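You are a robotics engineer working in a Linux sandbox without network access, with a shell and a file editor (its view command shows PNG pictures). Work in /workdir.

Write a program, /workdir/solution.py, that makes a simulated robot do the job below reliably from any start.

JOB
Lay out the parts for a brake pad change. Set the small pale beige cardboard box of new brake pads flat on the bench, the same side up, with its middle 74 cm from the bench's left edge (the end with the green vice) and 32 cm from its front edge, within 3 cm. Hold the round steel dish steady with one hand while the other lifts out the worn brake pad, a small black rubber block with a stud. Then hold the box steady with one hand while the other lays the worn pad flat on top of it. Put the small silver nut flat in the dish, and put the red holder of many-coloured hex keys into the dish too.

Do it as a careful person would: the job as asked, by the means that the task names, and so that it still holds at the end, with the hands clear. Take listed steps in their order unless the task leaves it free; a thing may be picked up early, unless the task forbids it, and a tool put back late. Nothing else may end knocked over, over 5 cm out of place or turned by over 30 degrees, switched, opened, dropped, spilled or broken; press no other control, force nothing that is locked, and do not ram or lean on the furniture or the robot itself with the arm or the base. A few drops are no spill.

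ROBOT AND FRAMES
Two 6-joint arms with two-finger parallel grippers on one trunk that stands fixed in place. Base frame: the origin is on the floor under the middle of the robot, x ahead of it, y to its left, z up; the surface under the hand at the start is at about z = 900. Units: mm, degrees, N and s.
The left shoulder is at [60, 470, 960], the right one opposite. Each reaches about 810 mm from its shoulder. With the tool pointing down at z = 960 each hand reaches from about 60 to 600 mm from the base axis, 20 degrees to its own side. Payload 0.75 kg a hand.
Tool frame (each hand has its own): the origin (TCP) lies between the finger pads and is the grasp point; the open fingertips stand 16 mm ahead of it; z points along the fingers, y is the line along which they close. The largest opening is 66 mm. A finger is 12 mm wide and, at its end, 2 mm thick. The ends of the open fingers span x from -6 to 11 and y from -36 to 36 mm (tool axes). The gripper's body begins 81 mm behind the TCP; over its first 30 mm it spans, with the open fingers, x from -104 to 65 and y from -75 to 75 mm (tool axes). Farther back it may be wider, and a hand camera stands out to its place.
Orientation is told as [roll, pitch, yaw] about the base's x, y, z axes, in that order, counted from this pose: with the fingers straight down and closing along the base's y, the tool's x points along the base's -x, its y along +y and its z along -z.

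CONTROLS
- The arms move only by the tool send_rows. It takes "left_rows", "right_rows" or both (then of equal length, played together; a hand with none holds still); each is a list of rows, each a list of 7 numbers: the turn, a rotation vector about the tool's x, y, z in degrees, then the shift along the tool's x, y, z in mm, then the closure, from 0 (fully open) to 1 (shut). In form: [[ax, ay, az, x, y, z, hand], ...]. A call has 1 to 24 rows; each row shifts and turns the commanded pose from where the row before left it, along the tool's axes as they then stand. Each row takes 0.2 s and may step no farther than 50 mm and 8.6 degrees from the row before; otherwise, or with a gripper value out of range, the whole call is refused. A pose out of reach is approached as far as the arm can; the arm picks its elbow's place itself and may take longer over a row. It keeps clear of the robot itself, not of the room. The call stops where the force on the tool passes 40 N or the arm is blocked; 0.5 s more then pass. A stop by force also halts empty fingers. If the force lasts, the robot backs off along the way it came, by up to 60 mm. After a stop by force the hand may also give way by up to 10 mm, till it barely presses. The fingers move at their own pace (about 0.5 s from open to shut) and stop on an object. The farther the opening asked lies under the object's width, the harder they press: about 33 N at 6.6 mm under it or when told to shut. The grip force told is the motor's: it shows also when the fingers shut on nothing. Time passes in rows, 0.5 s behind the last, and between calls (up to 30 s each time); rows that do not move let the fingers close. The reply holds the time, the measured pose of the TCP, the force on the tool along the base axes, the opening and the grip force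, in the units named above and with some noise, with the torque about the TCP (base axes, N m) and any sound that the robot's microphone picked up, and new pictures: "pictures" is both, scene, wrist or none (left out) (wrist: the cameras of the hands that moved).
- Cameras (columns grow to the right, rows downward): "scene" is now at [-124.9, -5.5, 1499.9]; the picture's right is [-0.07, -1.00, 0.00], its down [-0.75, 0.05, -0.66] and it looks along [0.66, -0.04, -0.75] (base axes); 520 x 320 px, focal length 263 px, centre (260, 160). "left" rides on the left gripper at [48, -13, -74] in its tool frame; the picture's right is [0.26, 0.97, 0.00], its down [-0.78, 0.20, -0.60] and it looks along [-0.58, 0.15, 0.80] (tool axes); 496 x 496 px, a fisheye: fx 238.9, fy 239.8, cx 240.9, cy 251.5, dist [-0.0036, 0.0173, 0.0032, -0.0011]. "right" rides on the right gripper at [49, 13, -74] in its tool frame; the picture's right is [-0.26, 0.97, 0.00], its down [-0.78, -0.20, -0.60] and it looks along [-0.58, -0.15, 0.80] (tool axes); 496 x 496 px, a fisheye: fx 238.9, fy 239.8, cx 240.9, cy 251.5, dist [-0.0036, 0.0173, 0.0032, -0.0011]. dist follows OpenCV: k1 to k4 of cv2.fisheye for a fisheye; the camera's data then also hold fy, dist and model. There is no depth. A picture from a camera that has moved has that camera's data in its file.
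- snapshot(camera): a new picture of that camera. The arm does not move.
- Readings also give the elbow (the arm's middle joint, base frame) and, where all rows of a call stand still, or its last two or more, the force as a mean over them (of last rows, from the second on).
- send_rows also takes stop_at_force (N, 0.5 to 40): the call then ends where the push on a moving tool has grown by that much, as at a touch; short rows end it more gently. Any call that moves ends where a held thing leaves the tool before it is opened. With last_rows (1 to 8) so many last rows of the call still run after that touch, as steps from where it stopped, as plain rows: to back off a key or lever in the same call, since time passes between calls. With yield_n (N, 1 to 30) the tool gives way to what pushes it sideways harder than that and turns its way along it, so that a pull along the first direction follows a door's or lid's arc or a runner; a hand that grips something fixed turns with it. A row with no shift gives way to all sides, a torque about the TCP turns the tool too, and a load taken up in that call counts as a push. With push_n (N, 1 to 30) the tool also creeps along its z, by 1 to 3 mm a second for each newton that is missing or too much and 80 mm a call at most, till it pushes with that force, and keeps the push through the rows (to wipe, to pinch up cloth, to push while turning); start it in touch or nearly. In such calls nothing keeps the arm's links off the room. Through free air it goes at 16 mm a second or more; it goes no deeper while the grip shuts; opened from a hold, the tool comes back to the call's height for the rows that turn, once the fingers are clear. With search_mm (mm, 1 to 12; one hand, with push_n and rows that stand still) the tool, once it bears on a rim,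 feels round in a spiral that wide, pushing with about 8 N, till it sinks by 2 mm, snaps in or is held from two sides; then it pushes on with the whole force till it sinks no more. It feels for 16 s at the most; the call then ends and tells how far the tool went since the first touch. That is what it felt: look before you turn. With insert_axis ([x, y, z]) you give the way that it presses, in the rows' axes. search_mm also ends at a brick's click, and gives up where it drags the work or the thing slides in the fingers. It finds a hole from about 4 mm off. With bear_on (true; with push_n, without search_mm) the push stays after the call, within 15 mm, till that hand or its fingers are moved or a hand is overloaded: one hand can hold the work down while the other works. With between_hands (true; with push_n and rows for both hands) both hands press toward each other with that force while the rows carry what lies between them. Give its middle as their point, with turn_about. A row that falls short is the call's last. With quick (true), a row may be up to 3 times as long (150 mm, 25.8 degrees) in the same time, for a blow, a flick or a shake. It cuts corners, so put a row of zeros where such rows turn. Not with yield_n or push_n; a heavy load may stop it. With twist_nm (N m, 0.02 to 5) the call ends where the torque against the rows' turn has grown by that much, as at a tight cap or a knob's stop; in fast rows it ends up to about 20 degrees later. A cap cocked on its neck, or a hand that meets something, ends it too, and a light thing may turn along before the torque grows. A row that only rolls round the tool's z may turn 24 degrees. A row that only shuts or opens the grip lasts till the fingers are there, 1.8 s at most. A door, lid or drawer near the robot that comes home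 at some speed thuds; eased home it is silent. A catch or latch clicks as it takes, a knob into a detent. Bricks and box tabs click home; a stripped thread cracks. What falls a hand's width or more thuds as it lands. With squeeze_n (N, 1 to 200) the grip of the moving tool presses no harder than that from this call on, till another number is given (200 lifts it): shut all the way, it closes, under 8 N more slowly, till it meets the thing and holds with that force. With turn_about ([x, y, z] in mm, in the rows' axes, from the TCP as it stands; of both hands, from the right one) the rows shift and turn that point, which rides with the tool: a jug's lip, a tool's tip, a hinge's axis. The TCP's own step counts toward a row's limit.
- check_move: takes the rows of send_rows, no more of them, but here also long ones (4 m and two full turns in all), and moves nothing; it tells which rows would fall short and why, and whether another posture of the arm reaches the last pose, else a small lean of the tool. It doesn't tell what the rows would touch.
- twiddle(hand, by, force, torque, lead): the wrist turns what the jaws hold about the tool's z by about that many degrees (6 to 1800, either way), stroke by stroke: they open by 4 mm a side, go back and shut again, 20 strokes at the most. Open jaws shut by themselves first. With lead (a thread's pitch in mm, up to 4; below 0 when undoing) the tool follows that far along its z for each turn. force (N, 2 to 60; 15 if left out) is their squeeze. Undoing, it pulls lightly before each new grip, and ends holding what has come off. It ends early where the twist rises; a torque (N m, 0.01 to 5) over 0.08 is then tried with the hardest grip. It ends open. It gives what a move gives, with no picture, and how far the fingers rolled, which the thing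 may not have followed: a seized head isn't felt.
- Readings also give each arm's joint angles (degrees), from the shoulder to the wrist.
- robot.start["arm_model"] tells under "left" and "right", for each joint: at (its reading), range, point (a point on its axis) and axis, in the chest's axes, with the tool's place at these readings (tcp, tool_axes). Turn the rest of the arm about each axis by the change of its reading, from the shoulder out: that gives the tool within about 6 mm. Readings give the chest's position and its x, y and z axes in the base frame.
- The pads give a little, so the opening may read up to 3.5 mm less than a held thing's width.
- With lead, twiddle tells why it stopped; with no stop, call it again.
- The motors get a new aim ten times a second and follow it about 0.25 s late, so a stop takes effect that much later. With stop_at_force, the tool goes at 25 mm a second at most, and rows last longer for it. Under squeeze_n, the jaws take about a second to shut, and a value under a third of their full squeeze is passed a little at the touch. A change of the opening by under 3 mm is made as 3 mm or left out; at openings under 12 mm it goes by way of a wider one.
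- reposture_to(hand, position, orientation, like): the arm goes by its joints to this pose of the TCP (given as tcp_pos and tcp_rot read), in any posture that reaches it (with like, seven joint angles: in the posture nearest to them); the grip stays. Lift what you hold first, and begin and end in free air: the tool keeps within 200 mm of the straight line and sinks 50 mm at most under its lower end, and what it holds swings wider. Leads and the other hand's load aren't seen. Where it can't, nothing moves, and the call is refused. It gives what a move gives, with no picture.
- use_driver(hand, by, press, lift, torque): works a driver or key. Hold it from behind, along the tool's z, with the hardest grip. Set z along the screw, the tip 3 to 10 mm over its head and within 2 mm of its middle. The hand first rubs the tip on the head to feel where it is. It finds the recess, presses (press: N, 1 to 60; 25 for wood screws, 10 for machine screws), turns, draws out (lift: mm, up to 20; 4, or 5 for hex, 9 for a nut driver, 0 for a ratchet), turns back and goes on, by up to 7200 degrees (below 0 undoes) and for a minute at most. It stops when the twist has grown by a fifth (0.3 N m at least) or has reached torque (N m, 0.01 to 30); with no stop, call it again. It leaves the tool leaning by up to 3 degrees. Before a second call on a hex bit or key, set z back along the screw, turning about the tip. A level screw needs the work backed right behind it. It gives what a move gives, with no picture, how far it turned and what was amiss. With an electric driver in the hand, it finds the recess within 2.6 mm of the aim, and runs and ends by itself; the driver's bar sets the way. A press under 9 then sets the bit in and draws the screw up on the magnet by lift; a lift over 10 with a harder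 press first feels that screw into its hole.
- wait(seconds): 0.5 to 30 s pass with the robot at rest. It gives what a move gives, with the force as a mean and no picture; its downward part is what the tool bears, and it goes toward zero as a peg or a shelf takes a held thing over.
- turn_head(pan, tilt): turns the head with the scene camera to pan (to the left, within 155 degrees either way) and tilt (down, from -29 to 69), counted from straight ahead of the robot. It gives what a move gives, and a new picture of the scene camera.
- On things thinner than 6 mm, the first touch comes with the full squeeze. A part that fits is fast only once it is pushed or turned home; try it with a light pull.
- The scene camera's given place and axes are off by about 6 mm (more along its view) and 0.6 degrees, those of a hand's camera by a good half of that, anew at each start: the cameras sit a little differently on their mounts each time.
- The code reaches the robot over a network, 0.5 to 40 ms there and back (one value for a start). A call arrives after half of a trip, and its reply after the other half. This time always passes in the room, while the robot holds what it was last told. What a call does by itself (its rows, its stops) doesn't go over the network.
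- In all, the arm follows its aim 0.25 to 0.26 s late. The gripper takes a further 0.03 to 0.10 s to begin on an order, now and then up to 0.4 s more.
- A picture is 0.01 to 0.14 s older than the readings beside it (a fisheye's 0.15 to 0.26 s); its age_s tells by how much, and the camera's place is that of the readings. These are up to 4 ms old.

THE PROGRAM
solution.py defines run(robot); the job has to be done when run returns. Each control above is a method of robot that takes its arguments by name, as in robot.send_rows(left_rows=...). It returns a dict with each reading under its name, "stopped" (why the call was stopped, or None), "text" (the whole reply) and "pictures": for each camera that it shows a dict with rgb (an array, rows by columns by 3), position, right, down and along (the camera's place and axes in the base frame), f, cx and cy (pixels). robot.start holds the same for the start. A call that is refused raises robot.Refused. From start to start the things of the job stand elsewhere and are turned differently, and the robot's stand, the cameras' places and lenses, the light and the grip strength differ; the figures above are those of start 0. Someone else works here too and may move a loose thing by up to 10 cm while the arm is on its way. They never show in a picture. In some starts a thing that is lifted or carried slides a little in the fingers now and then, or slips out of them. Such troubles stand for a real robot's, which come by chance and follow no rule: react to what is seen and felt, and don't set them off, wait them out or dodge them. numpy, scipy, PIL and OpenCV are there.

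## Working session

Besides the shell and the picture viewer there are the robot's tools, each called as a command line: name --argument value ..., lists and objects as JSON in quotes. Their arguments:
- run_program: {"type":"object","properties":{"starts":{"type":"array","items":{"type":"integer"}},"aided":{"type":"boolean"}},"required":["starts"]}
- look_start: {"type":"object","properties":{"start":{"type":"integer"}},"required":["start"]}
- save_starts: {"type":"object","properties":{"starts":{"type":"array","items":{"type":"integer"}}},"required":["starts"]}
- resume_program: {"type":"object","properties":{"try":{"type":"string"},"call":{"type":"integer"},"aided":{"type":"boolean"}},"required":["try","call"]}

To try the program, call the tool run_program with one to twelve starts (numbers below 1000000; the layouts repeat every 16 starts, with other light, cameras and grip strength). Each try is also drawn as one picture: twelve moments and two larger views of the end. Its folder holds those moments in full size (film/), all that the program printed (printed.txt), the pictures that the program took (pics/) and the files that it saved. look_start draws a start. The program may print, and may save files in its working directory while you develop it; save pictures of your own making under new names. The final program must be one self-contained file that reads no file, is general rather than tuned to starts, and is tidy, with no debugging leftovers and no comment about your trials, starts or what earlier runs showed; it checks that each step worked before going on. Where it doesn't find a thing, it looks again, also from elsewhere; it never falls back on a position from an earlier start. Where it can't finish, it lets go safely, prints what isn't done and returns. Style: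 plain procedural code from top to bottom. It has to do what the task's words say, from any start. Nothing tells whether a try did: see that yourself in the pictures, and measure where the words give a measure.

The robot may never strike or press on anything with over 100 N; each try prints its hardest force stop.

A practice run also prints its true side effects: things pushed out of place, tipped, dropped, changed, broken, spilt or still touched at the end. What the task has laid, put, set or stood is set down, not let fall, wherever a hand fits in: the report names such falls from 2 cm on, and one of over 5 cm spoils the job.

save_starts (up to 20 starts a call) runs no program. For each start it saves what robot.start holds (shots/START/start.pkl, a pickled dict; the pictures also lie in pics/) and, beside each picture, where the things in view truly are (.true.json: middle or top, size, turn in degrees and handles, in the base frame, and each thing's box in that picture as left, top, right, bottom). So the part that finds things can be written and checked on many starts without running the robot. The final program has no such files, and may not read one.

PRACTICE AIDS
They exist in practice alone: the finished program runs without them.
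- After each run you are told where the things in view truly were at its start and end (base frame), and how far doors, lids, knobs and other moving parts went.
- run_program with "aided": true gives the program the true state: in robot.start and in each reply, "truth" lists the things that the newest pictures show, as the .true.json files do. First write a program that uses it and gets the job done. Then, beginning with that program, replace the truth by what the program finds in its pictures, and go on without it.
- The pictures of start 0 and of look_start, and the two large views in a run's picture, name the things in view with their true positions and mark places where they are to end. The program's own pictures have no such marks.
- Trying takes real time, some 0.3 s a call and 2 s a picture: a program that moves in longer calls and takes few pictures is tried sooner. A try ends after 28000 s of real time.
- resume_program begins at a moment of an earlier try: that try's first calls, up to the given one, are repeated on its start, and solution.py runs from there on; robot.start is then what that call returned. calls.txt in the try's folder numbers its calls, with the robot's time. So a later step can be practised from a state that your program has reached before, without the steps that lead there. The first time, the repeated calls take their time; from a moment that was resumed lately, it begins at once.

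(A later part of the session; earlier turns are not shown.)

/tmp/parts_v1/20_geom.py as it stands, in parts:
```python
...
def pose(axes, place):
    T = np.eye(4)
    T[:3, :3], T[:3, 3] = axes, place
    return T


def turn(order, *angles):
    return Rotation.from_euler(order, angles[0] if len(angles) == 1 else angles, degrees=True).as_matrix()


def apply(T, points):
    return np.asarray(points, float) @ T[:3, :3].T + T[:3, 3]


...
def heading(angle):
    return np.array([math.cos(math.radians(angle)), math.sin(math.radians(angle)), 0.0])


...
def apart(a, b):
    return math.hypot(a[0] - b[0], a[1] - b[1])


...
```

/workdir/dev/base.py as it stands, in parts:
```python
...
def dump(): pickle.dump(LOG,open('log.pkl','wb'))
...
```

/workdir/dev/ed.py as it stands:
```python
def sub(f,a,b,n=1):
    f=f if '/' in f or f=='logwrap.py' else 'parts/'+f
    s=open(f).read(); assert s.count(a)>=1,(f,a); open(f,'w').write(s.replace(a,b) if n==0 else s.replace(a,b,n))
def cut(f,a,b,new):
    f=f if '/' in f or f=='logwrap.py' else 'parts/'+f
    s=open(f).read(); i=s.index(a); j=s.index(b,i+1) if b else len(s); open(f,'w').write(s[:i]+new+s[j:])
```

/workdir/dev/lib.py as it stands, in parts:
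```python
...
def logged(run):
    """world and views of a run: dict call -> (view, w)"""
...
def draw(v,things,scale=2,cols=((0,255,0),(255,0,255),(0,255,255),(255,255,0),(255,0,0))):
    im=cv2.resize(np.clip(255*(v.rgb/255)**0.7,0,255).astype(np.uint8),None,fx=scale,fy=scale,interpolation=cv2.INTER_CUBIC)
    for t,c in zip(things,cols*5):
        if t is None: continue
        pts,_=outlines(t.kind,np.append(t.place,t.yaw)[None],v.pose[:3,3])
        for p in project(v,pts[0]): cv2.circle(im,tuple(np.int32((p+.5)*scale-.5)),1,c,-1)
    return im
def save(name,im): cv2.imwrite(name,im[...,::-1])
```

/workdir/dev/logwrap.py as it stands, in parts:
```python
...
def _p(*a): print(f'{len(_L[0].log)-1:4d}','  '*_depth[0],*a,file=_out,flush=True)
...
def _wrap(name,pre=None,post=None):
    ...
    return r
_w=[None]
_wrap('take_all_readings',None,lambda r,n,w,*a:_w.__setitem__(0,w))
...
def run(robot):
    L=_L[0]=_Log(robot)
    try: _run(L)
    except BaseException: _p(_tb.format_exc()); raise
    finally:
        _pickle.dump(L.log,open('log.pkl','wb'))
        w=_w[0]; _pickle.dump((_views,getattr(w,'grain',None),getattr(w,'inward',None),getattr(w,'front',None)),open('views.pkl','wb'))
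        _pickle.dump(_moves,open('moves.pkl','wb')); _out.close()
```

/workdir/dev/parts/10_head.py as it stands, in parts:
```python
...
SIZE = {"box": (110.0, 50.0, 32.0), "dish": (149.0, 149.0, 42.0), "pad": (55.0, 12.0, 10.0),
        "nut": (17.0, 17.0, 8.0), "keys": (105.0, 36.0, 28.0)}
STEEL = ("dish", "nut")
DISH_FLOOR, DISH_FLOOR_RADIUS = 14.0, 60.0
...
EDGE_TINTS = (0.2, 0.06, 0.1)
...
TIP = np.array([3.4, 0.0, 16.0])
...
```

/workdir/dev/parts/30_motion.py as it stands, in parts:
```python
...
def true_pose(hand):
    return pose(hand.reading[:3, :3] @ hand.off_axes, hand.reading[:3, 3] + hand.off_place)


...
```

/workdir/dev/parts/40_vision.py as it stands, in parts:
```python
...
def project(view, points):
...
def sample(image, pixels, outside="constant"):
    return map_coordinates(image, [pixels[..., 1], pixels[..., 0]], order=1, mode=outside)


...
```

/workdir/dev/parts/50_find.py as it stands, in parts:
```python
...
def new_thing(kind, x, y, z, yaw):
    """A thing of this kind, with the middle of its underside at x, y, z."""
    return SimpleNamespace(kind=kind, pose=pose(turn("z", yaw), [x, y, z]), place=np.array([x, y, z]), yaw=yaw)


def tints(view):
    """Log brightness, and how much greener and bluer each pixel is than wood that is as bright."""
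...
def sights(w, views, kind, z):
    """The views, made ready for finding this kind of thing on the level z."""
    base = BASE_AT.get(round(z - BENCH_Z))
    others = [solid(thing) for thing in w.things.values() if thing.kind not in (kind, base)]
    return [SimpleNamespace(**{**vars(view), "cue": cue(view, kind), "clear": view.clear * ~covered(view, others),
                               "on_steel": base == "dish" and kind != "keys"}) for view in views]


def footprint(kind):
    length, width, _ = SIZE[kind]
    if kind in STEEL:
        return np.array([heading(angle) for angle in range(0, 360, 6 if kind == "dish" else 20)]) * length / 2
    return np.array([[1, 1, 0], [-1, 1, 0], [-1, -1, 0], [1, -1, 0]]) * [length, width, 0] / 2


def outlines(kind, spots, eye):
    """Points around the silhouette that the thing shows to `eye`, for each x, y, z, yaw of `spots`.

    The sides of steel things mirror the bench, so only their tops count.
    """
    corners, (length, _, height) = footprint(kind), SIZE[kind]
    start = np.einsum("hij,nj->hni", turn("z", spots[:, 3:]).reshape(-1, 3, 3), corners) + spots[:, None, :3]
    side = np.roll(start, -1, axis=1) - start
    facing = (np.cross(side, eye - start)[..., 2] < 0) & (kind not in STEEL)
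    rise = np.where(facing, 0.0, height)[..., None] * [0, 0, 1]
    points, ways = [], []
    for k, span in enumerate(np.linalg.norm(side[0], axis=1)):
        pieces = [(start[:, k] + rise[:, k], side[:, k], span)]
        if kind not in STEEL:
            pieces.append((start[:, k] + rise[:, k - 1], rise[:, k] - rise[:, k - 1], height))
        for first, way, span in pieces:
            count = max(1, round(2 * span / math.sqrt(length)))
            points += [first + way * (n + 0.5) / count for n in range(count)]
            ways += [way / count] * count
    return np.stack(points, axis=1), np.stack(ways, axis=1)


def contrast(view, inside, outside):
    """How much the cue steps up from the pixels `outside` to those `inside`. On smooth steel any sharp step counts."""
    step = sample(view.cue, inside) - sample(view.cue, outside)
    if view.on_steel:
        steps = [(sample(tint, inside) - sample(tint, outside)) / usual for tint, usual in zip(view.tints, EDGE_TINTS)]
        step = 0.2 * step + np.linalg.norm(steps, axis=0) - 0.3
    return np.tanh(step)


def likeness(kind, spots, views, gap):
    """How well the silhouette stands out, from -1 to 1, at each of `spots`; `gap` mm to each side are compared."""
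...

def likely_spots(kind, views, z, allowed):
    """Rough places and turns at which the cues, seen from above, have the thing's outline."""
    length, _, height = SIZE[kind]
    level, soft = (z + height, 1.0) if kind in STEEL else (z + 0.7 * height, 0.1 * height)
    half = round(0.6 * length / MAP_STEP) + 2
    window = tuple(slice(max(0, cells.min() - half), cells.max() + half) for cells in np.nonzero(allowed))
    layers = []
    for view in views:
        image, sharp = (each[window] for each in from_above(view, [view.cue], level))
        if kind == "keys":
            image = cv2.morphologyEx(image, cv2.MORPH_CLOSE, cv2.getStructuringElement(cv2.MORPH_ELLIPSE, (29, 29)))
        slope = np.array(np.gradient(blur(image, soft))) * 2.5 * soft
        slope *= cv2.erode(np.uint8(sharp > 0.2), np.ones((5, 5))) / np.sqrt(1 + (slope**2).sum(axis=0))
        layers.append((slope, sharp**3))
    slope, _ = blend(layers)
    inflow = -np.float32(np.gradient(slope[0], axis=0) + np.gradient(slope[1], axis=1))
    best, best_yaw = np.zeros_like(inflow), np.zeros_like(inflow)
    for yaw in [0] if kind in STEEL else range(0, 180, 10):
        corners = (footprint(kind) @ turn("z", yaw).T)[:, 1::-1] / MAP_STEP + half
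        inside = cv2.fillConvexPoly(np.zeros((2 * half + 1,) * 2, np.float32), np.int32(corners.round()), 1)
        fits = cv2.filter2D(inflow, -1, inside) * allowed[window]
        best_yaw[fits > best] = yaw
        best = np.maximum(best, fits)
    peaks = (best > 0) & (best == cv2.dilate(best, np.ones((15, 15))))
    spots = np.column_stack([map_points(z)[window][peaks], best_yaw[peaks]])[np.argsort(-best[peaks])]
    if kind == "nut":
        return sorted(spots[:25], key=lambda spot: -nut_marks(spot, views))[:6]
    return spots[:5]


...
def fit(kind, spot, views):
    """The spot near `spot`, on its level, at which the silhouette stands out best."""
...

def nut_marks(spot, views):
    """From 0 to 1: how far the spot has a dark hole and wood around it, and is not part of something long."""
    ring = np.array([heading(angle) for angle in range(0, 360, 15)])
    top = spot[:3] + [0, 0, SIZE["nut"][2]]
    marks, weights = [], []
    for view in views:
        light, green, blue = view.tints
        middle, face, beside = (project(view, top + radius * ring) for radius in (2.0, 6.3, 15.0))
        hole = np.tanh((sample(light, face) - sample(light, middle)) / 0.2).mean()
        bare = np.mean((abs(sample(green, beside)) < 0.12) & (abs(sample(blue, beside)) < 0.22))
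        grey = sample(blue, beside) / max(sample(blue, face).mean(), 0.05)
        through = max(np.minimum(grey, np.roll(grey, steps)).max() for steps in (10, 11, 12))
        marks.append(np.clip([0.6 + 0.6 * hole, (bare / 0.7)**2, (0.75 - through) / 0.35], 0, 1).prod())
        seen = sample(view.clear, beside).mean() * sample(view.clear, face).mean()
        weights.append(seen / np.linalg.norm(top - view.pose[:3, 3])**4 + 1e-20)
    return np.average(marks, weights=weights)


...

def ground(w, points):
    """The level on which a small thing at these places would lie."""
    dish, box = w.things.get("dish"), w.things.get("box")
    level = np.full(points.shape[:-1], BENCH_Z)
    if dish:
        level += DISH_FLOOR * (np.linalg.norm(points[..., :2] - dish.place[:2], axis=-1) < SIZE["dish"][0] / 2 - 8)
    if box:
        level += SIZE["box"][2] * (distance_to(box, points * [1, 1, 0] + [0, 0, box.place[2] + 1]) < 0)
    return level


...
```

run_program --starts '[1,2,3,4,5,6]' --aided true

```text
start 1: the program crashed; ended at 357 s after 202 calls; force stops 0; side effects: none; picture: runs/012_start1/film.png
truly, at the start (base frame, mm): brake pad box middle [407.0, 255.0, 916.0], turned -90.0 degrees; service bench top top [680.0, -100.0, 900.0], turned -90.0 degrees; steel parts dish middle [420.0, -20.0, 921.0], turned -90.0 degrees; worn brake block middle [430.0, -20.0, 919.0], turned -90.0 degrees; nut middle [279.0, 145.0, 904.0], turned 128.0 degrees; hex key set middle [496.0, -186.0, 914.0], turned 106.0 degrees; small sprocket middle [580.0, 430.0, 901.0], turned -90.0 degrees
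truly, at the end (base frame, mm): brake pad box middle [555.0, 64.0, 916.0], turned -85.0 degrees; service bench top top [680.0, -100.0, 900.0], turned -90.0 degrees; steel parts dish middle [417.0, -20.0, 921.0], turned -93.0 degrees; worn brake block middle [564.0, 35.0, 937.0], turned -130.0 degrees; nut middle [279.0, 145.0, 904.0], turned 128.0 degrees; hex key set middle [496.0, -186.0, 914.0], turned 106.0 degrees; sponge middle [350.0, -500.0, 916.0]; bolt middle [350.0, -600.0, 909.0], turned -90.0 degrees; inflator chuck middle [577.0, -386.0, 911.0], turned 90.0 degrees; axle nut spanner middle [573.0, -514.0, 903.0], turned -28.0 degrees; gauge zero key middle [675.0, -427.0, 1087.0], slid to -0.0 (shut 0.0, open 2.0); small sprocket middle [580.0, 430.0, 901.0], turned -90.0 degrees; inflator hose middle [655.0, -285.0, 907.0]
truly, parts that move: vice jaw slides from 0 (shut) to 70 (open) mm: 44 at the start, 44 to 44 on the way, 44 at the end; vice handle turns from 0 (shut) to 6300 (open) degrees: 3960 at the start, 3960 to 3960 on the way, 3960 at the end; cleaner start key slides from 0 (shut) to 2 (open) mm: -0 at the start, -0 to -0 on the way, -0 at the end; cleaner time dial turns from -50 (shut) to 50 (open) degrees: -50 at the start, -50 to -50 on the way, -50 at the end; cleaner lid turns from 0 (shut) to 100 (open) degrees: -0 at the start, -0 to -0 on the way, -0 at the end; inflator minus key slides from 0 (shut) to 2 (open) mm: -0 at the start, -0 to -0 on the way, -0 at the end; gauge zero key slides from 0 (shut) to 2 (open) mm: -0 at the start, -0 to -0 on the way, -0 at the end; inflator start key slides from 0 (shut) to 2 (open) mm: -0 at the start, -0 to -0 on the way, -0 at the end
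Traceback (most recent call last):
  File "solution.py", line 1294, in run
    try: _run(L)
         ~~~~^^^
  File "solution.py", line 1210, in run
    if step(w, kind) and lies_right(w, kind):
       ~~~~^^^^^^^^^
  File "solution.py", line 1168, in move
    hand = pick_up(w, kind)
  File "solution.py", line 1115, in pick_up
    hand = take_hold(w, kind)
  File "solution.py", line 1111, in take_hold
    raise Trouble(f"the {kind} could not be gripped")
<run_path>.Trouble: the nut could not be gripped

start 2: the program crashed; ended at 332 s after 155 calls; force stops 0; side effects: none; picture: runs/012_start2/film.png
truly, at the start (base frame, mm): brake pad box middle [416.0, 183.0, 916.0], turned -90.0 degrees; service bench top top [680.0, -100.0, 900.0], turned -90.0 degrees; steel parts dish middle [420.0, -20.0, 921.0], turned -90.0 degrees; worn brake block middle [430.0, -20.0, 919.0], turned -90.0 degrees; nut middle [318.0, 112.0, 904.0], turned -26.0 degrees; hex key set middle [502.0, -174.0, 914.0], turned 36.0 degrees
truly, at the end (base frame, mm): brake pad box middle [547.0, 66.0, 916.0], turned -88.0 degrees; service bench top top [680.0, -100.0, 900.0], turned -90.0 degrees; steel parts dish middle [416.0, -20.0, 921.0], turned -93.0 degrees; worn brake block middle [580.0, -11.0, 905.0], turned 170.0 degrees; nut middle [318.0, 112.0, 904.0], turned -26.0 degrees; hex key set middle [502.0, -174.0, 914.0], turned 36.0 degrees; sponge middle [350.0, -500.0, 916.0]; bolt middle [350.0, -600.0, 909.0], turned -90.0 degrees; measuring cup middle [740.0, 180.0, 925.0], turned -90.0 degrees; small sprocket middle [580.0, 430.0, 901.0], turned -90.0 degrees; inflator chuck middle [577.0, -386.0, 911.0], turned 90.0 degrees; cleaner start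 key middle [739.0, 365.0, 943.0], slid to -0.0 (shut 0.0, open 2.0); axle nut spanner middle [573.0, -514.0, 903.0], turned -28.0 degrees; gauge zero key middle [675.0, -427.0, 1087.0], slid to -0.0 (shut 0.0, open 2.0); battery charger middle [788.0, 40.0, 924.0], turned -90.0 degrees; spare drill battery middle [812.0, 40.0, 969.0], turned -90.0 degrees
truly, parts that move: gauge zero key slides from 0 (shut) to 2 (open) mm: -0 at the start, -0 to -0 on the way, -0 at the end; vice jaw slides from 0 (shut) to 70 (open) mm: 44 at the start, 44 to 44 on the way, 44 at the end; cleaner time dial turns from -50 (shut) to 50 (open) degrees: -50 at the start, -50 to -50 on the way, -50 at the end; cleaner start key slides from 0 (shut) to 2 (open) mm: -0 at the start, -0 to -0 on the way, -0 at the end; inflator start key slides from 0 (shut) to 2 (open) mm: -0 at the start, -0 to -0 on the way, -0 at the end; inflator plus key slides from 0 (shut) to 2 (open) mm: -0 at the start, -0 to -0 on the way, -0 at the end; inflator minus key slides from 0 (shut) to 2 (open) mm: -0 at the start, -0 to -0 on the way, -0 at the end; spare drill battery release button slides from 0 (shut) to 3 (open) mm: -0 at the start, -0 to -0 on the way, -0 at the end
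Traceback (most recent call last):
  File "solution.py", line 1294, in run
    try: _run(L)
         ~~~~^^^
  File "solution.py", line 1210, in run
    if step(w, kind) and lies_right(w, kind):
       ~~~~^^^^^^^^^
  File "solution.py", line 1191, in move_pad
    take_hold(w, "dish", w.things[kind].pose @ plan_grip(w, kind).grip)
                                               ~~~~~~~~~^^^^^^^^^
  File "solution.py", line 1251, in g
    try: r=f(*a,**k)
           ~^^^^^^^^
  File "solution.py", line 841, in plan_grip
    return cheapest(plans, kind)
  File "solution.py", line 866, in cheapest
    raise Trouble(f"no hand can get at the {kind}")
<run_path>.Trouble: no hand can get at the pad

start 3: the program crashed; ended at 423 s after 241 calls; force stops 0; side effects: none; picture: runs/012_start3/film.png
truly, at the start (base frame, mm): brake pad box middle [433.0, 306.0, 916.0], turned -90.0 degrees; service bench top top [680.0, -100.0, 900.0], turned -90.0 degrees; steel parts dish middle [420.0, -20.0, 921.0], turned -90.0 degrees; worn brake block middle [430.0, -20.0, 919.0], turned -90.0 degrees; nut middle [294.0, 96.0, 904.0], turned 53.0 degrees; hex key set middle [510.0, -130.0, 914.0], turned 0.0 degrees
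truly, at the end (base frame, mm): brake pad box middle [556.0, 60.0, 916.0], turned -74.0 degrees; service bench top top [680.0, -100.0, 900.0], turned -90.0 degrees; steel parts dish middle [416.0, -19.0, 921.0], turned -93.0 degrees; worn brake block middle [566.0, 39.0, 937.0], turned -130.0 degrees; nut middle [294.0, 96.0, 904.0], turned 53.0 degrees; hex key set middle [510.0, -130.0, 914.0], turned 0.0 degrees; sponge middle [350.0, -500.0, 916.0]; bolt middle [350.0, -600.0, 909.0], turned -90.0 degrees; inflator chuck middle [577.0, -385.0, 911.0], turned 90.0 degrees; axle nut spanner middle [573.0, -514.0, 903.0], turned -28.0 degrees; gauge zero key middle [675.0, -427.0, 1087.0], slid to -0.0 (shut 0.0, open 2.0); inflator hose middle [655.0, -285.0, 907.0]; chain guard plate middle [570.0, -741.0, 906.0], turned -90.0 degrees
truly, parts that move: gauge zero key slides from 0 (shut) to 2 (open) mm: -0 at the start, -0 to -0 on the way, -0 at the end; vice jaw slides from 0 (shut) to 70 (open) mm: 44 at the start, 44 to 44 on the way, 44 at the end; cleaner time dial turns from -50 (shut) to 50 (open) degrees: -50 at the start, -50 to -50 on the way, -50 at the end; cleaner lid turns from 0 (shut) to 100 (open) degrees: -0 at the start, -0 to -0 on the way, -0 at the end; cleaner start key slides from 0 (shut) to 2 (open) mm: -0 at the start, -0 to -0 on the way, -0 at the end; inflator start key slides from 0 (shut) to 2 (open) mm: -0 at the start, -0 to -0 on the way, -0 at the end; inflator minus key slides from 0 (shut) to 2 (open) mm: -0 at the start, -0 to -0 on the way, -0 at the end; inflator plus key slides from 0 (shut) to 2 (open) mm: -0 at the start, -0 to -0 on the way, -0 at the end
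Traceback (most recent call last):
  File "solution.py", line 1294, in run
    try: _run(L)
         ~~~~^^^
  File "solution.py", line 1210, in run
    if step(w, kind) and lies_right(w, kind):
       ~~~~^^^^^^^^^
  File "solution.py", line 1168, in move
    hand = pick_up(w, kind)
  File "solution.py", line 1115, in pick_up
    hand = take_hold(w, kind)
  File "solution.py", line 1111, in take_hold
    raise Trouble(f"the {kind} could not be gripped")
<run_path>.Trouble: the nut could not be gripped

start 4: the program ran to its end; ended at 407 s after 211 calls; force stops 0; side effects: none; picture: runs/012_start4/film.png
truly, at the start (base frame, mm): brake pad box middle [486.0, 219.0, 916.0], turned -90.0 degrees; service bench top top [680.0, -100.0, 900.0], turned -90.0 degrees; steel parts dish middle [420.0, -20.0, 921.0], turned -90.0 degrees; worn brake block middle [430.0, -20.0, 919.0], turned -90.0 degrees; nut middle [312.0, 210.0, 904.0], turned 53.0 degrees; hex key set middle [510.0, -174.0, 914.0], turned -65.0 degrees; small sprocket middle [580.0, 430.0, 901.0], turned -90.0 degrees; sponge middle [350.0, -500.0, 916.0]
truly, at the end (base frame, mm): brake pad box middle [557.0, 59.0, 916.0], turned -80.0 degrees; service bench top top [680.0, -100.0, 900.0], turned -90.0 degrees; steel parts dish middle [421.0, -20.0, 921.0], turned -90.0 degrees; worn brake block middle [567.0, 37.0, 937.0], turned -130.0 degrees; nut middle [443.0, -55.0, 918.0], turned 62.0 degrees; hex key set middle [405.0, -21.0, 942.0], turned -165.0 degrees; sponge middle [350.0, -500.0, 916.0]; bolt middle [350.0, -600.0, 909.0], turned -90.0 degrees; inflator chuck middle [577.0, -386.0, 911.0], turned 90.0 degrees; small sprocket middle [580.0,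 430.0, 901.0], turned -90.0 degrees; axle nut spanner middle [573.0, -514.0, 903.0], turned -28.0 degrees; gauge zero key middle [675.0, -427.0, 1087.0], slid to -0.0 (shut 0.0, open 2.0); large sprocket middle [600.0, 540.0, 901.0], turned -90.0 degrees; inflator hose middle [655.0, -285.0, 907.0]; bearing block middle [690.0, 540.0, 928.0], turned -90.0 degrees
truly, parts that move: gauge zero key slides from 0 (shut) to 2 (open) mm: -0 at the start, -0 to -0 on the way, -0 at the end; vice jaw slides from 0 (shut) to 70 (open) mm: 44 at the start, 44 to 44 on the way, 44 at the end; cleaner time dial turns from -50 (shut) to 50 (open) degrees: -50 at the start, -50 to -50 on the way, -50 at the end; cleaner start key slides from 0 (shut) to 2 (open) mm: -0 at the start, -0 to -0 on the way, -0 at the end; inflator start key slides from 0 (shut) to 2 (open) mm: -0 at the start, -0 to -0 on the way, -0 at the end; inflator minus key slides from 0 (shut) to 2 (open) mm: -0 at the start, -0 to -0 on the way, -0 at the end; inflator plus key slides from 0 (shut) to 2 (open) mm: -0 at the start, -0 to -0 on the way, -0 at the end; spare drill battery release button slides from 0 (shut) to 3 (open) mm: -0 at the start, -0 to -0 on the way, -0 at the end

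start 5: the program ran to its end; ended at 365 s after 183 calls; force stops 0; side effects: none; picture: runs/012_start5/film.png
truly, at the start (base frame, mm): brake pad box middle [470.0, 136.0, 916.0], turned -90.0 degrees; service bench top top [680.0, -100.0, 900.0], turned -90.0 degrees; steel parts dish middle [420.0, -20.0, 921.0], turned -90.0 degrees; worn brake block middle [430.0, -20.0, 919.0], turned -90.0 degrees; nut middle [274.0, 102.0, 904.0], turned 11.0 degrees; hex key set middle [496.0, -220.0, 914.0], turned -78.0 degrees
truly, at the end (base frame, mm): brake pad box middle [555.0, 56.0, 916.0], turned -75.0 degrees; service bench top top [680.0, -100.0, 900.0], turned -90.0 degrees; steel parts dish middle [418.0, -20.0, 921.0], turned -93.0 degrees; worn brake block middle [570.0, 35.0, 937.0], turned -130.0 degrees; nut middle [439.0, -57.0, 918.0], turned 1.0 degrees; hex key set middle [420.0, -19.0, 928.0], turned -175.0 degrees; sponge middle [350.0, -500.0, 916.0]; bolt middle [350.0, -600.0, 909.0], turned -90.0 degrees; inflator chuck middle [577.0, -385.0, 911.0], turned 90.0 degrees; small sprocket middle [580.0, 430.0, 901.0], turned -90.0 degrees; axle nut spanner middle [573.0, -514.0, 903.0], turned -28.0 degrees; gauge zero key middle [675.0, -427.0, 1087.0], slid to -0.0 (shut 0.0, open 2.0); large sprocket middle [600.0, 540.0, 901.0], turned -90.0 degrees; inflator hose middle [655.0, -285.0, 907.0]; bearing block middle [690.0, 540.0, 928.0], turned -90.0 degrees; chain guard plate middle [570.0, -741.0, 906.0], turned -90.0 degrees
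truly, parts that move: gauge zero key slides from 0 (shut) to 2 (open) mm: -0 at the start, -0 to -0 on the way, -0 at the end; vice jaw slides from 0 (shut) to 70 (open) mm: 44 at the start, 44 to 44 on the way, 44 at the end; cleaner time dial turns from -50 (shut) to 50 (open) degrees: -50 at the start, -50 to -50 on the way, -50 at the end; cleaner start key slides from 0 (shut) to 2 (open) mm: -0 at the start, -0 to -0 on the way, -0 at the end; inflator start key slides from 0 (shut) to 2 (open) mm: -0 at the start, -0 to -0 on the way, -0 at the end; inflator minus key slides from 0 (shut) to 2 (open) mm: -0 at the start, -0 to -0 on the way, -0 at the end; inflator plus key slides from 0 (shut) to 2 (open) mm: -0 at the start, -0 to -0 on the way, -0 at the end; spare drill battery release button slides from 0 (shut) to 3 (open) mm: -0 at the start, -0 to -0 on the way, -0 at the end

start 6: the program crashed; ended at 345 s after 193 calls; force stops 0; side effects: none; picture: runs/012_start6/film.png
truly, at the start (base frame, mm): brake pad box middle [414.0, 165.0, 916.0], turned -90.0 degrees; service bench top top [680.0, -100.0, 900.0], turned -90.0 degrees; steel parts dish middle [420.0, -20.0, 921.0], turned -90.0 degrees; worn brake block middle [430.0, -20.0, 919.0], turned -90.0 degrees; nut middle [311.0, 150.0, 904.0], turned 141.0 degrees; hex key set middle [495.0, -208.0, 914.0], turned -16.0 degrees; sponge middle [350.0, -500.0, 916.0]
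truly, at the end (base frame, mm): brake pad box middle [557.0, 61.0, 916.0], turned -84.0 degrees; service bench top top [680.0, -100.0, 900.0], turned -90.0 degrees; steel parts dish middle [420.0, -18.0, 921.0], turned -90.0 degrees; worn brake block middle [564.0, 39.0, 937.0], turned -131.0 degrees; nut middle [311.0, 150.0, 904.0], turned 141.0 degrees; hex key set middle [495.0, -208.0, 914.0], turned -16.0 degrees; sponge middle [350.0, -500.0, 916.0]; bolt middle [350.0, -600.0, 909.0], turned -90.0 degrees; inflator chuck middle [577.0, -385.0, 911.0], turned 90.0 degrees; axle nut spanner middle [573.0, -514.0, 903.0], turned -28.0 degrees; gauge zero key middle [675.0, -427.0, 1087.0], slid to -0.0 (shut 0.0, open 2.0); small sprocket middle [580.0, 430.0, 901.0], turned -90.0 degrees; measuring cup middle [740.0, 180.0, 925.0], turned -90.0 degrees; inflator hose middle [655.0, -285.0, 907.0]
truly, parts that move: gauge zero key slides from 0 (shut) to 2 (open) mm: -0 at the start, -0 to -0 on the way, -0 at the end; vice jaw slides from 0 (shut) to 70 (open) mm: 44 at the start, 44 to 44 on the way, 44 at the end; cleaner time dial turns from -50 (shut) to 50 (open) degrees: -50 at the start, -50 to -50 on the way, -50 at the end; cleaner start key slides from 0 (shut) to 2 (open) mm: -0 at the start, -0 to -0 on the way, -0 at the end; inflator minus key slides from 0 (shut) to 2 (open) mm: -0 at the start, -0 to -0 on the way, -0 at the end; inflator start key slides from 0 (shut) to 2 (open) mm: -0 at the start, -0 to -0 on the way, -0 at the end; inflator plus key slides from 0 (shut) to 2 (open) mm: -0 at the start, -0 to -0 on the way, -0 at the end; spare drill battery release button slides from 0 (shut) to 3 (open) mm: -0 at the start, -0 to -0 on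 the way, -0 at the end
Traceback (most recent call last):
  File "solution.py", line 1294, in run
    try: _run(L)
         ~~~~^^^
  File "solution.py", line 1210, in run
    if step(w, kind) and lies_right(w, kind):
       ~~~~^^^^^^^^^
  File "solution.py", line 1168, in move
    hand = pick_up(w, kind)
  File "solution.py", line 1115, in pick_up
    hand = take_hold(w, kind)
  File "solution.py", line 1111, in take_hold
    raise Trouble(f"the {kind} could not be gripped")
<run_path>.Trouble: the nut could not be gripped
```

```bash
cd /workdir/dev; python3 - <<'E'
from ed import *
sub('logwrap.py',"except BaseException: _p(_tb.format_exc()); raise","except Exception as e: _p(_tb.format_exc()); print('CRASH',repr(e)[:100])")
E
cat > tr.sh <<'E'
# tr.sh run from to
awk -v a=${2:-0} -v b=${3:-9999} '$1+0>=a && $1+0<=b && $1 ~ /^[0-9]+$/' /workdir/runs/$1/trace.txt | sed -E 's/ 900.0 yaw/ yaw/; s/ tilt 0 z.*//; s/\.0([],| ])/\1/g; s/ +/ /g; s/ -> / /; s/\[ /[/g; s/recognise/rec/; s/set_opening/open/; s/NOT LOCATED/NL/' | cut -c1-${W:-170}
E
sh tr.sh 012_start1 | grep -n "plan_grip nut" | head -3; sh tr.sh 012_start1 108 140; grep -h "!!" /workdir/runs/012_*/trace.txt | cut -c1-250
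```

```text
98: 113 plan_grip nut left cost 2.8 [278.2 145.5 902.5] az -60 tilt 30 tw -60 offset 0 
112: 125 plan_grip nut left cost 2.8 [274.5 146. 902.5] az -60 tilt 30 tw -60 offset 0 
126: 136 plan_grip nut left cost 2.8 [274.6 146.3 902.5] az -60 tilt 30 tw -60 offset 0 
 108 let_go left box
 109 open left 66: 65.9 force 0 
 110 relocate pad
 111 open right 66: 65.9 force 0.1 
 113 look right off [-2.5 -6. 1.6] [-2.1 -0.2 1.3] tip [543.2 33.8 984.6] 
 113 rec 0.85 pad 552.6 41.6 932 yaw 49.4 | true [564, 35] yaw -130.0
 113 lies_right ('pad', np.True_) 
 113 plan_grip nut left cost 2.8 [278.2 145.5 902.5] az -60 tilt 30 tw -60 offset 0 
 113 close_in nut
 116 open left 36: 35.9 force 0.1 
 118 look left off [0.2 5.5 -2.9] [0.4 1.3 -0.6] tip [279.9 151.6 953.9] 
 118 rec 0.63 nut 274 146 yaw 0 | true [279, 145] yaw 128.0
 119 settle 1 calls miss [1.1 0.2 1.5] stretch 321 
 121 look left off [0.7 6.7 -2.8] [0.7 1.1 -0.5] tip [275.4 147.5 923.3] 
 121 rec 0.17 no nut 274 146 yaw 0 | true [279, 145] yaw 128.0
 121 find nut [17. 14. 9.] None 
 122 relocate nut
 123 open left 66: 65.9 force 0 
 125 look left off [-0.2 5.4 -4. ] [0.3 1.1 -0.6] tip [274.6 146.9 985.8] 
 125 rec 0.75 nut 274.5 146 yaw 0 | true [279, 145] yaw 128.0
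 125 close_in False 
 125 plan_grip nut left cost 2.8 [274.5 146. 902.5] az -60 tilt 30 tw -60 offset 0 
 125 close_in nut
 127 open left 36: 35.9 force 0.1 
 129 look left off [0.3 5.5 -3.1] [0.3 1.2 -0.6] tip [274.2 144.8 958.6] 
 129 rec 0.66 nut 274.5 146.2 yaw -0 | true [279, 145] yaw 128.0
 130 settle 1 calls miss [-0.1 0.6 0.5] stretch 321 
 132 look left off [0.9 6.5 -3. ] [0.7 0.9 -0.3] tip [275. 147.9 922.3] 
 132 rec 0.17 no nut 274.5 146.2 yaw 0 | true [279, 145] yaw 128.0
 132 find nut [17. 16. 14.] None 
 133 relocate nut
 134 open left 66: 65.9 force 0 
 136 look left off [-0.2 5.6 -3.9] [0.4 1. -0.6] tip [273.4 147.3 981. ] 
 136 rec 0.69 nut 274.6 146.3 yaw -0 | true [279, 145] yaw 128.0
 136 close_in False 
 136 plan_grip nut left cost 2.8 [274.6 146.3 902.5] az -60 tilt 30 tw -60 offset 0 
 136 close_in nut
 138 open left 36: 35.9 force 0 
 140 look left off [0.3 5.7 -3.2] [0.3 1.3 -0.6] tip [274.2 145.5 956.9] 
 140 rec 0.63 nut 274.2 146.4 yaw 0 | true [279, 145] yaw 128.0
  40      !! STOP send_rows stopped in row 7 (left hand): the held thing left the tool; the commanded pose is now the measured one
```

```bash
cd /workdir/dev; cat > g3.py <<'E'
from lib import *
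import sys
ims=[]
for run in ('011_start0','012_start1','012_start3','012_start4','012_start6'):
    V=logged(run); n=0
    for c,(v,w,h) in V.items():
        t=w.things.get('nut')
        if not t or t.place[2]!=900 or h.load: continue
        tip=apply(true_pose(h),TIP)
        if apart(tip,t.place)>12 or tip[2]>970: continue
        r=sights(w,[v],'nut',900); s=fit('nut',np.append(t.place,0),r); l=likeness('nut',s[None],r,1.5)[0]; m=nut_marks(s,r)
        im=draw(v,[new_thing('nut',*s)],3); p=np.int32(project(v,s[:3]+[0,0,4])*3); im=np.pad(im,((150,150),(150,150),(0,0)))[p[1]:p[1]+300,p[0]:p[0]+300].copy()
        cv2.putText(im,'%s %d %.2f %.2f'%(run[9:],c,l,m),(2,14),0,.5,(0,255,255)); ims.append(im); n+=1
        if n==3: break
while len(ims)%5: ims.append(0*ims[0])
save('/tmp/m.png',np.vstack([np.hstack(ims[i:i+5]) for i in range(0,len(ims),5)]))
E
python3 g3.py
```

```text
(no output)
```

View /tmp/m.png

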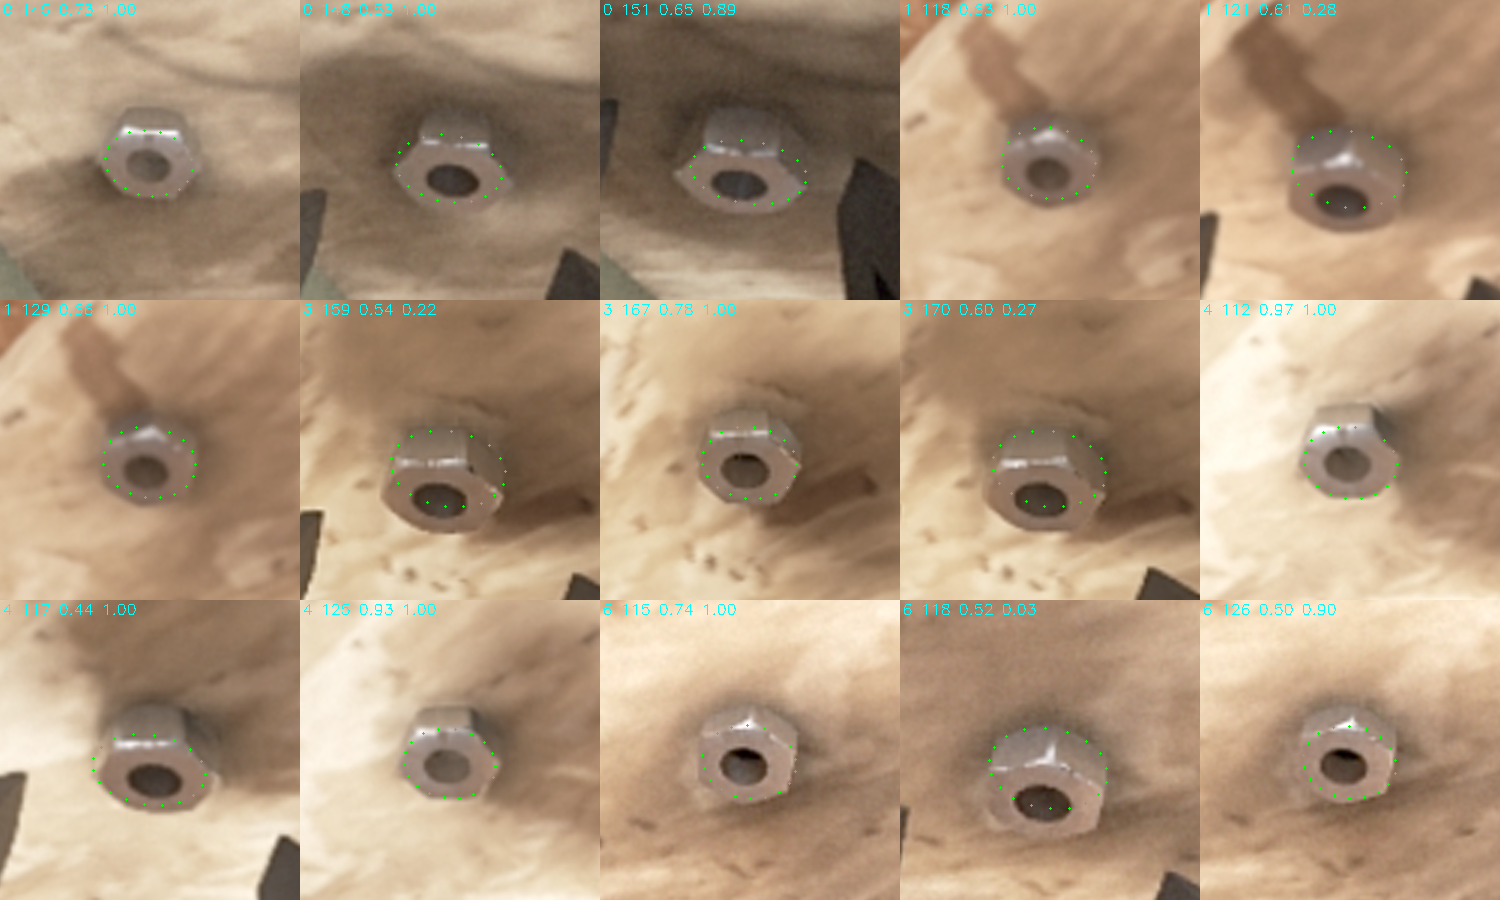

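```bash
cd /workdir/dev; python3 - <<'E'
from ed import *
cut('50_find.py','def outlines','def contrast','''def outlines(kind, spots, eye):
    """Points around the silhouette that the thing shows to `eye`, for each x, y, z, yaw of `spots`.

    The dish's wall mirrors the bench, so only its rim counts.
    """
    corners, (length, _, height) = footprint(kind), SIZE[kind]
    start = np.einsum("hij,nj->hni", turn("z", spots[:, 3:]).reshape(-1, 3, 3), corners) + spots[:, None, :3]
    side = np.roll(start, -1, axis=1) - start
    sides_show = kind not in ("dish", "hole")
    rise = np.where((np.cross(side, eye - start)[..., 2] < 0) & sides_show, 0.0, height)[..., None] * [0, 0, 1]
    pieces = [(start + rise, side, np.linalg.norm(side[0], axis=1))]
    if sides_show:
        before = np.roll(rise, 1, axis=1)
        pieces.append((start + before, rise - before, np.full(len(corners), height / (2 if kind == "nut" else 1))))
    points, ways = [], []
    for first, way, spans in pieces:
        counts = np.maximum(1, np.round(2 * spans / math.sqrt(length))).astype(int)
        which = np.repeat(np.arange(len(counts)), counts)
        parts = np.concatenate([np.arange(count) + 0.5 for count in counts])
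        ways.append(way[:, which] / counts[which, None])
        points.append(first[:, which] + ways[-1] * parts[:, None])
    return np.concatenate(points, axis=1), np.concatenate(ways, axis=1)


''')
cut('50_find.py','def contrast','def likely_spots','''def contrast(kind, view, inside, outside):
    """How much the cue steps up from the pixels `outside` to those `inside`. On smooth steel any sharp step counts."""
    def step(image):
        return sample(image, inside) - sample(image, outside)

    if kind == "hole":
        return np.tanh(-step(view.tints[0]) / 0.15)
    if view.on_steel:
        steps = [step(tint) / usual for tint, usual in zip(view.tints, EDGE_TINTS)]
        return np.tanh(0.2 * step(view.cue) + np.linalg.norm(steps, axis=0) - 0.3)
    return np.tanh(step(view.cue))


def likeness(kind, spots, views, gap):
    """How well the silhouette stands out, from -1 to 1, at each of `spots`; `gap` mm to each side are compared."""
    total, weight, whole = 0.0, 0.0, 0.0
    for view in views:
        points, ways = outlines(kind, spots, view.pose[:3, 3])
        at = project(view, points)
        along = project(view, points + ways) - at
        span = np.linalg.norm(along, axis=-1) + 1e-9
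        pixel = view.focal[0] / np.linalg.norm(points - view.pose[:3, 3], axis=-1)
        out = along[..., ::-1] * [-1, 1] * (np.maximum(gap * pixel, 1.3) / span)[..., None]
        seen = span * pixel**2 * sample(view.clear, at + out) * sample(view.clear, at - out)
        total += (seen * contrast(kind, view, at - out, at + out)).sum(axis=1)
        weight += seen.sum(axis=1)
        whole = np.maximum(whole, (span * pixel**2).sum(axis=1))
    score = total / np.maximum(weight, 0.6 * whole)
    return (score + likeness("hole", spots, views, gap)) / 2 if kind == "nut" else score


''')
cut('50_find.py','def nut_marks','def ground','''def stands_alone(spot, views):
    """From 0 to 1: how far a nut at this spot has wood around it, and is not part of something long."""
    ring = np.array([heading(angle) for angle in range(0, 360, 15)])
    top = spot[:3] + [0, 0, SIZE["nut"][2]]
    marks, weights = [], []
    for view in views:
        _, green, blue = view.tints
        face, beside = project(view, top + 6.3 * ring), project(view, top + 17.0 * ring - [0, 0, 4])
        bare = np.mean((abs(sample(green, beside)) < 0.12) & (abs(sample(blue, beside)) < 0.22))
        grey = sample(blue, beside) / max(sample(blue, face).mean(), 0.05)
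        through = max(np.minimum(grey, np.roll(grey, steps)).max() for steps in (10, 11, 12))
        marks.append(np.clip([(bare / 0.7)**2, (0.75 - through) / 0.35], 0, 1).prod())
        seen = sample(view.clear, beside).mean() * sample(view.clear, face).mean()
        weights.append(seen / np.linalg.norm(top - view.pose[:3, 3])**4 + 1e-20)
    return np.average(marks, weights=weights)


def rated(kind, spot, views):
    """The best spot near `spot`, with its score in front."""
    spot = fit(kind, spot, views)
    score = likeness(kind, spot[None], views, 1.5)[0]
    if kind == "nut":
        score *= abs(score) if views[0].on_steel else stands_alone(spot, views)
    return score, *spot


''')
sub('50_find.py','''        return sorted(spots[:25], key=lambda spot: -nut_marks(spot, views))[:6]''','''        return sorted(spots[:25], key=lambda spot: -stands_alone(spot, views))[:10]''')
sub('50_find.py','''    if kind in STEEL:
        return np.array([heading''','''    if kind in ROUND:
        return np.array([heading''')
sub('50_find.py','STEEL','ROUND',0)
sub('10_head.py','STEEL = ("dish", "nut")','ROUND = ("dish", "nut", "hole")')
sub('10_head.py','"nut": (17.0, 17.0, 8.0), ','"nut": (17.0, 17.0, 8.0), "hole": (8.4, 8.4, 8.0), ')
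sub('50_find.py','''step = 1.0 if kind in ROUND else SIZE[kind][2] / 6''','''step = 1.5 if kind in ROUND else SIZE[kind][2] / 6''')
s=open('logwrap.py').read()
s=s.replace("_w=[None]","""_pics=[]
_wrap('hand_picture',None,lambda v,n,w,h:_pics.append((len(_L[0].log)-1,h.name,v,h.mount,h.width,dict(_truth))) if not hasattr(w,'grain') else None)
_w=[None]""",1)
s=s.replace("_pickle.dump(_moves,","_pickle.dump([(c,n,v.pose,m,wd,t) for c,n,v,m,wd,t in _pics],open('survey.pkl','wb')); _pickle.dump(_moves,")
open('logwrap.py','w').write(s)
E
sed -i 's/m=nut_marks(s,r)/m=stands_alone(s,r)/' g3.py; python3 g3.py; sh tr.sh 012_start2 36 46;  sh tr.sh 012_start2 100 160 | grep -v "look\|settle"
```

```text
 37 look left NL off [-0.4 -0.7 -2.6] [0.8 0.2 -0.4] tip [416.4 183. 916.2] 
 37 rec 0.89 box 417.1 182.8 yaw 89.2 | true [416, 183] yaw -90.0
 38 drive touch miss [0.7 -0.6 -0.4] F [-11.7, 5.9, -1.2] 
 39 open left 0: 48.8 force 16.4 
 39 set_down box
 39 carry [553.5 54.6 913.9] az -80 tilt 40 tw -80
 40 !! STOP send_rows stopped in row 7 (left hand): the held thing left the tool; the commanded pose is now the measured one
 41 open left 0: 0 force 21 
 41 carry False width 0 tip [425.4 185. 964.3] 
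 41 set_down False 
 41 let_go left box
 42 open left 66: 65.9 force 0.2 
 43 relocate box
 45 look left off [-0. -0.8 -3.1] [0.5 0.6 -0.6] tip [427.1 186. 999. ] 
 45 rec 0.82 box 414.5 182.2 yaw 90.6 | true [414, 183] yaw -89.0
 45 plan_grip box left cost 3.9 [414.5 182.2 913.9] az -89 tilt 40 tw -89 offset 0 
 45 close_in box
 101 rec 0.99 pad 383.3 -14.4 914 yaw 95 | true [395, -17] yaw -84 tilt 1 z [914, 925] 
 102 drive touch miss [0.2 2.1 9.1] F [9.8, 9.7, 19.6] 
 103 open right 0: 10.7 force 26.7 
 103 carry [508.2 -89.9 921.5] az 50 tilt 41 tw 50
 105 carry True width 10.7 tip [507.4 -90.2 918.7] 
 105 let_go left dish
 106 open left 34: 33.7 force 0.1 
 107 plan_hold box left cost 2.2 [545.2 92.7 914.4] az -79 tilt 49 tw -79 offset 
 107 close_in box
 109 open left 66: 65.9 force 0 
 111 rec 0.97 box 552.8 53.5 yaw 100.6 | true [554, 54] yaw -79.0
 114 rec 0.98 box 553.7 52.8 yaw 100.1 | true [554, 54] yaw -79.0
 117 rec 0.97 box 552.9 53.2 yaw 99.2 | true [554, 54] yaw -79.0
 118 drive touch miss [0.3 0.3 0.2] F [2.4, -1.6, 5.1] 
 119 open left 0: 49.2 force 9.9 
 119 set_down pad
 119 carry [545.4 25. 935.5] az 50 tilt 41 tw 50
 121 carry True width 10.7 tip [574.4 -10.2 938.4] 
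 136 drive touch miss [20.1 -23.9 5.1] F [32.8, 10.7, 2.6] 
 136 set_down True 
 136 let_go right pad
 137 open right 28: 28.1 force 0.4 
 138 let_go left box
 139 open left 66: 65.9 force 0.1 
 140 relocate pad
 141 open right 66: 65.9 force 0.1 
 143 rec 0.30 no pad 545.4 45.2 932 yaw 50.8 | true [580, -11] yaw 170.0
 143 find pad [65. 57. 57.] None (3s)
 143 search pad
 147 find pad [69. 44. 43.] None (4s)
 151 find pad [67. 62. 59.] None (4s)
 155 find pad [77. 70. 70.] pad 449.7 39 914 yaw 132.4 | true [580, -11] yaw 170.0
 155 lies_right ('pad', np.False_) 
 155 Traceback (most recent call last):
```

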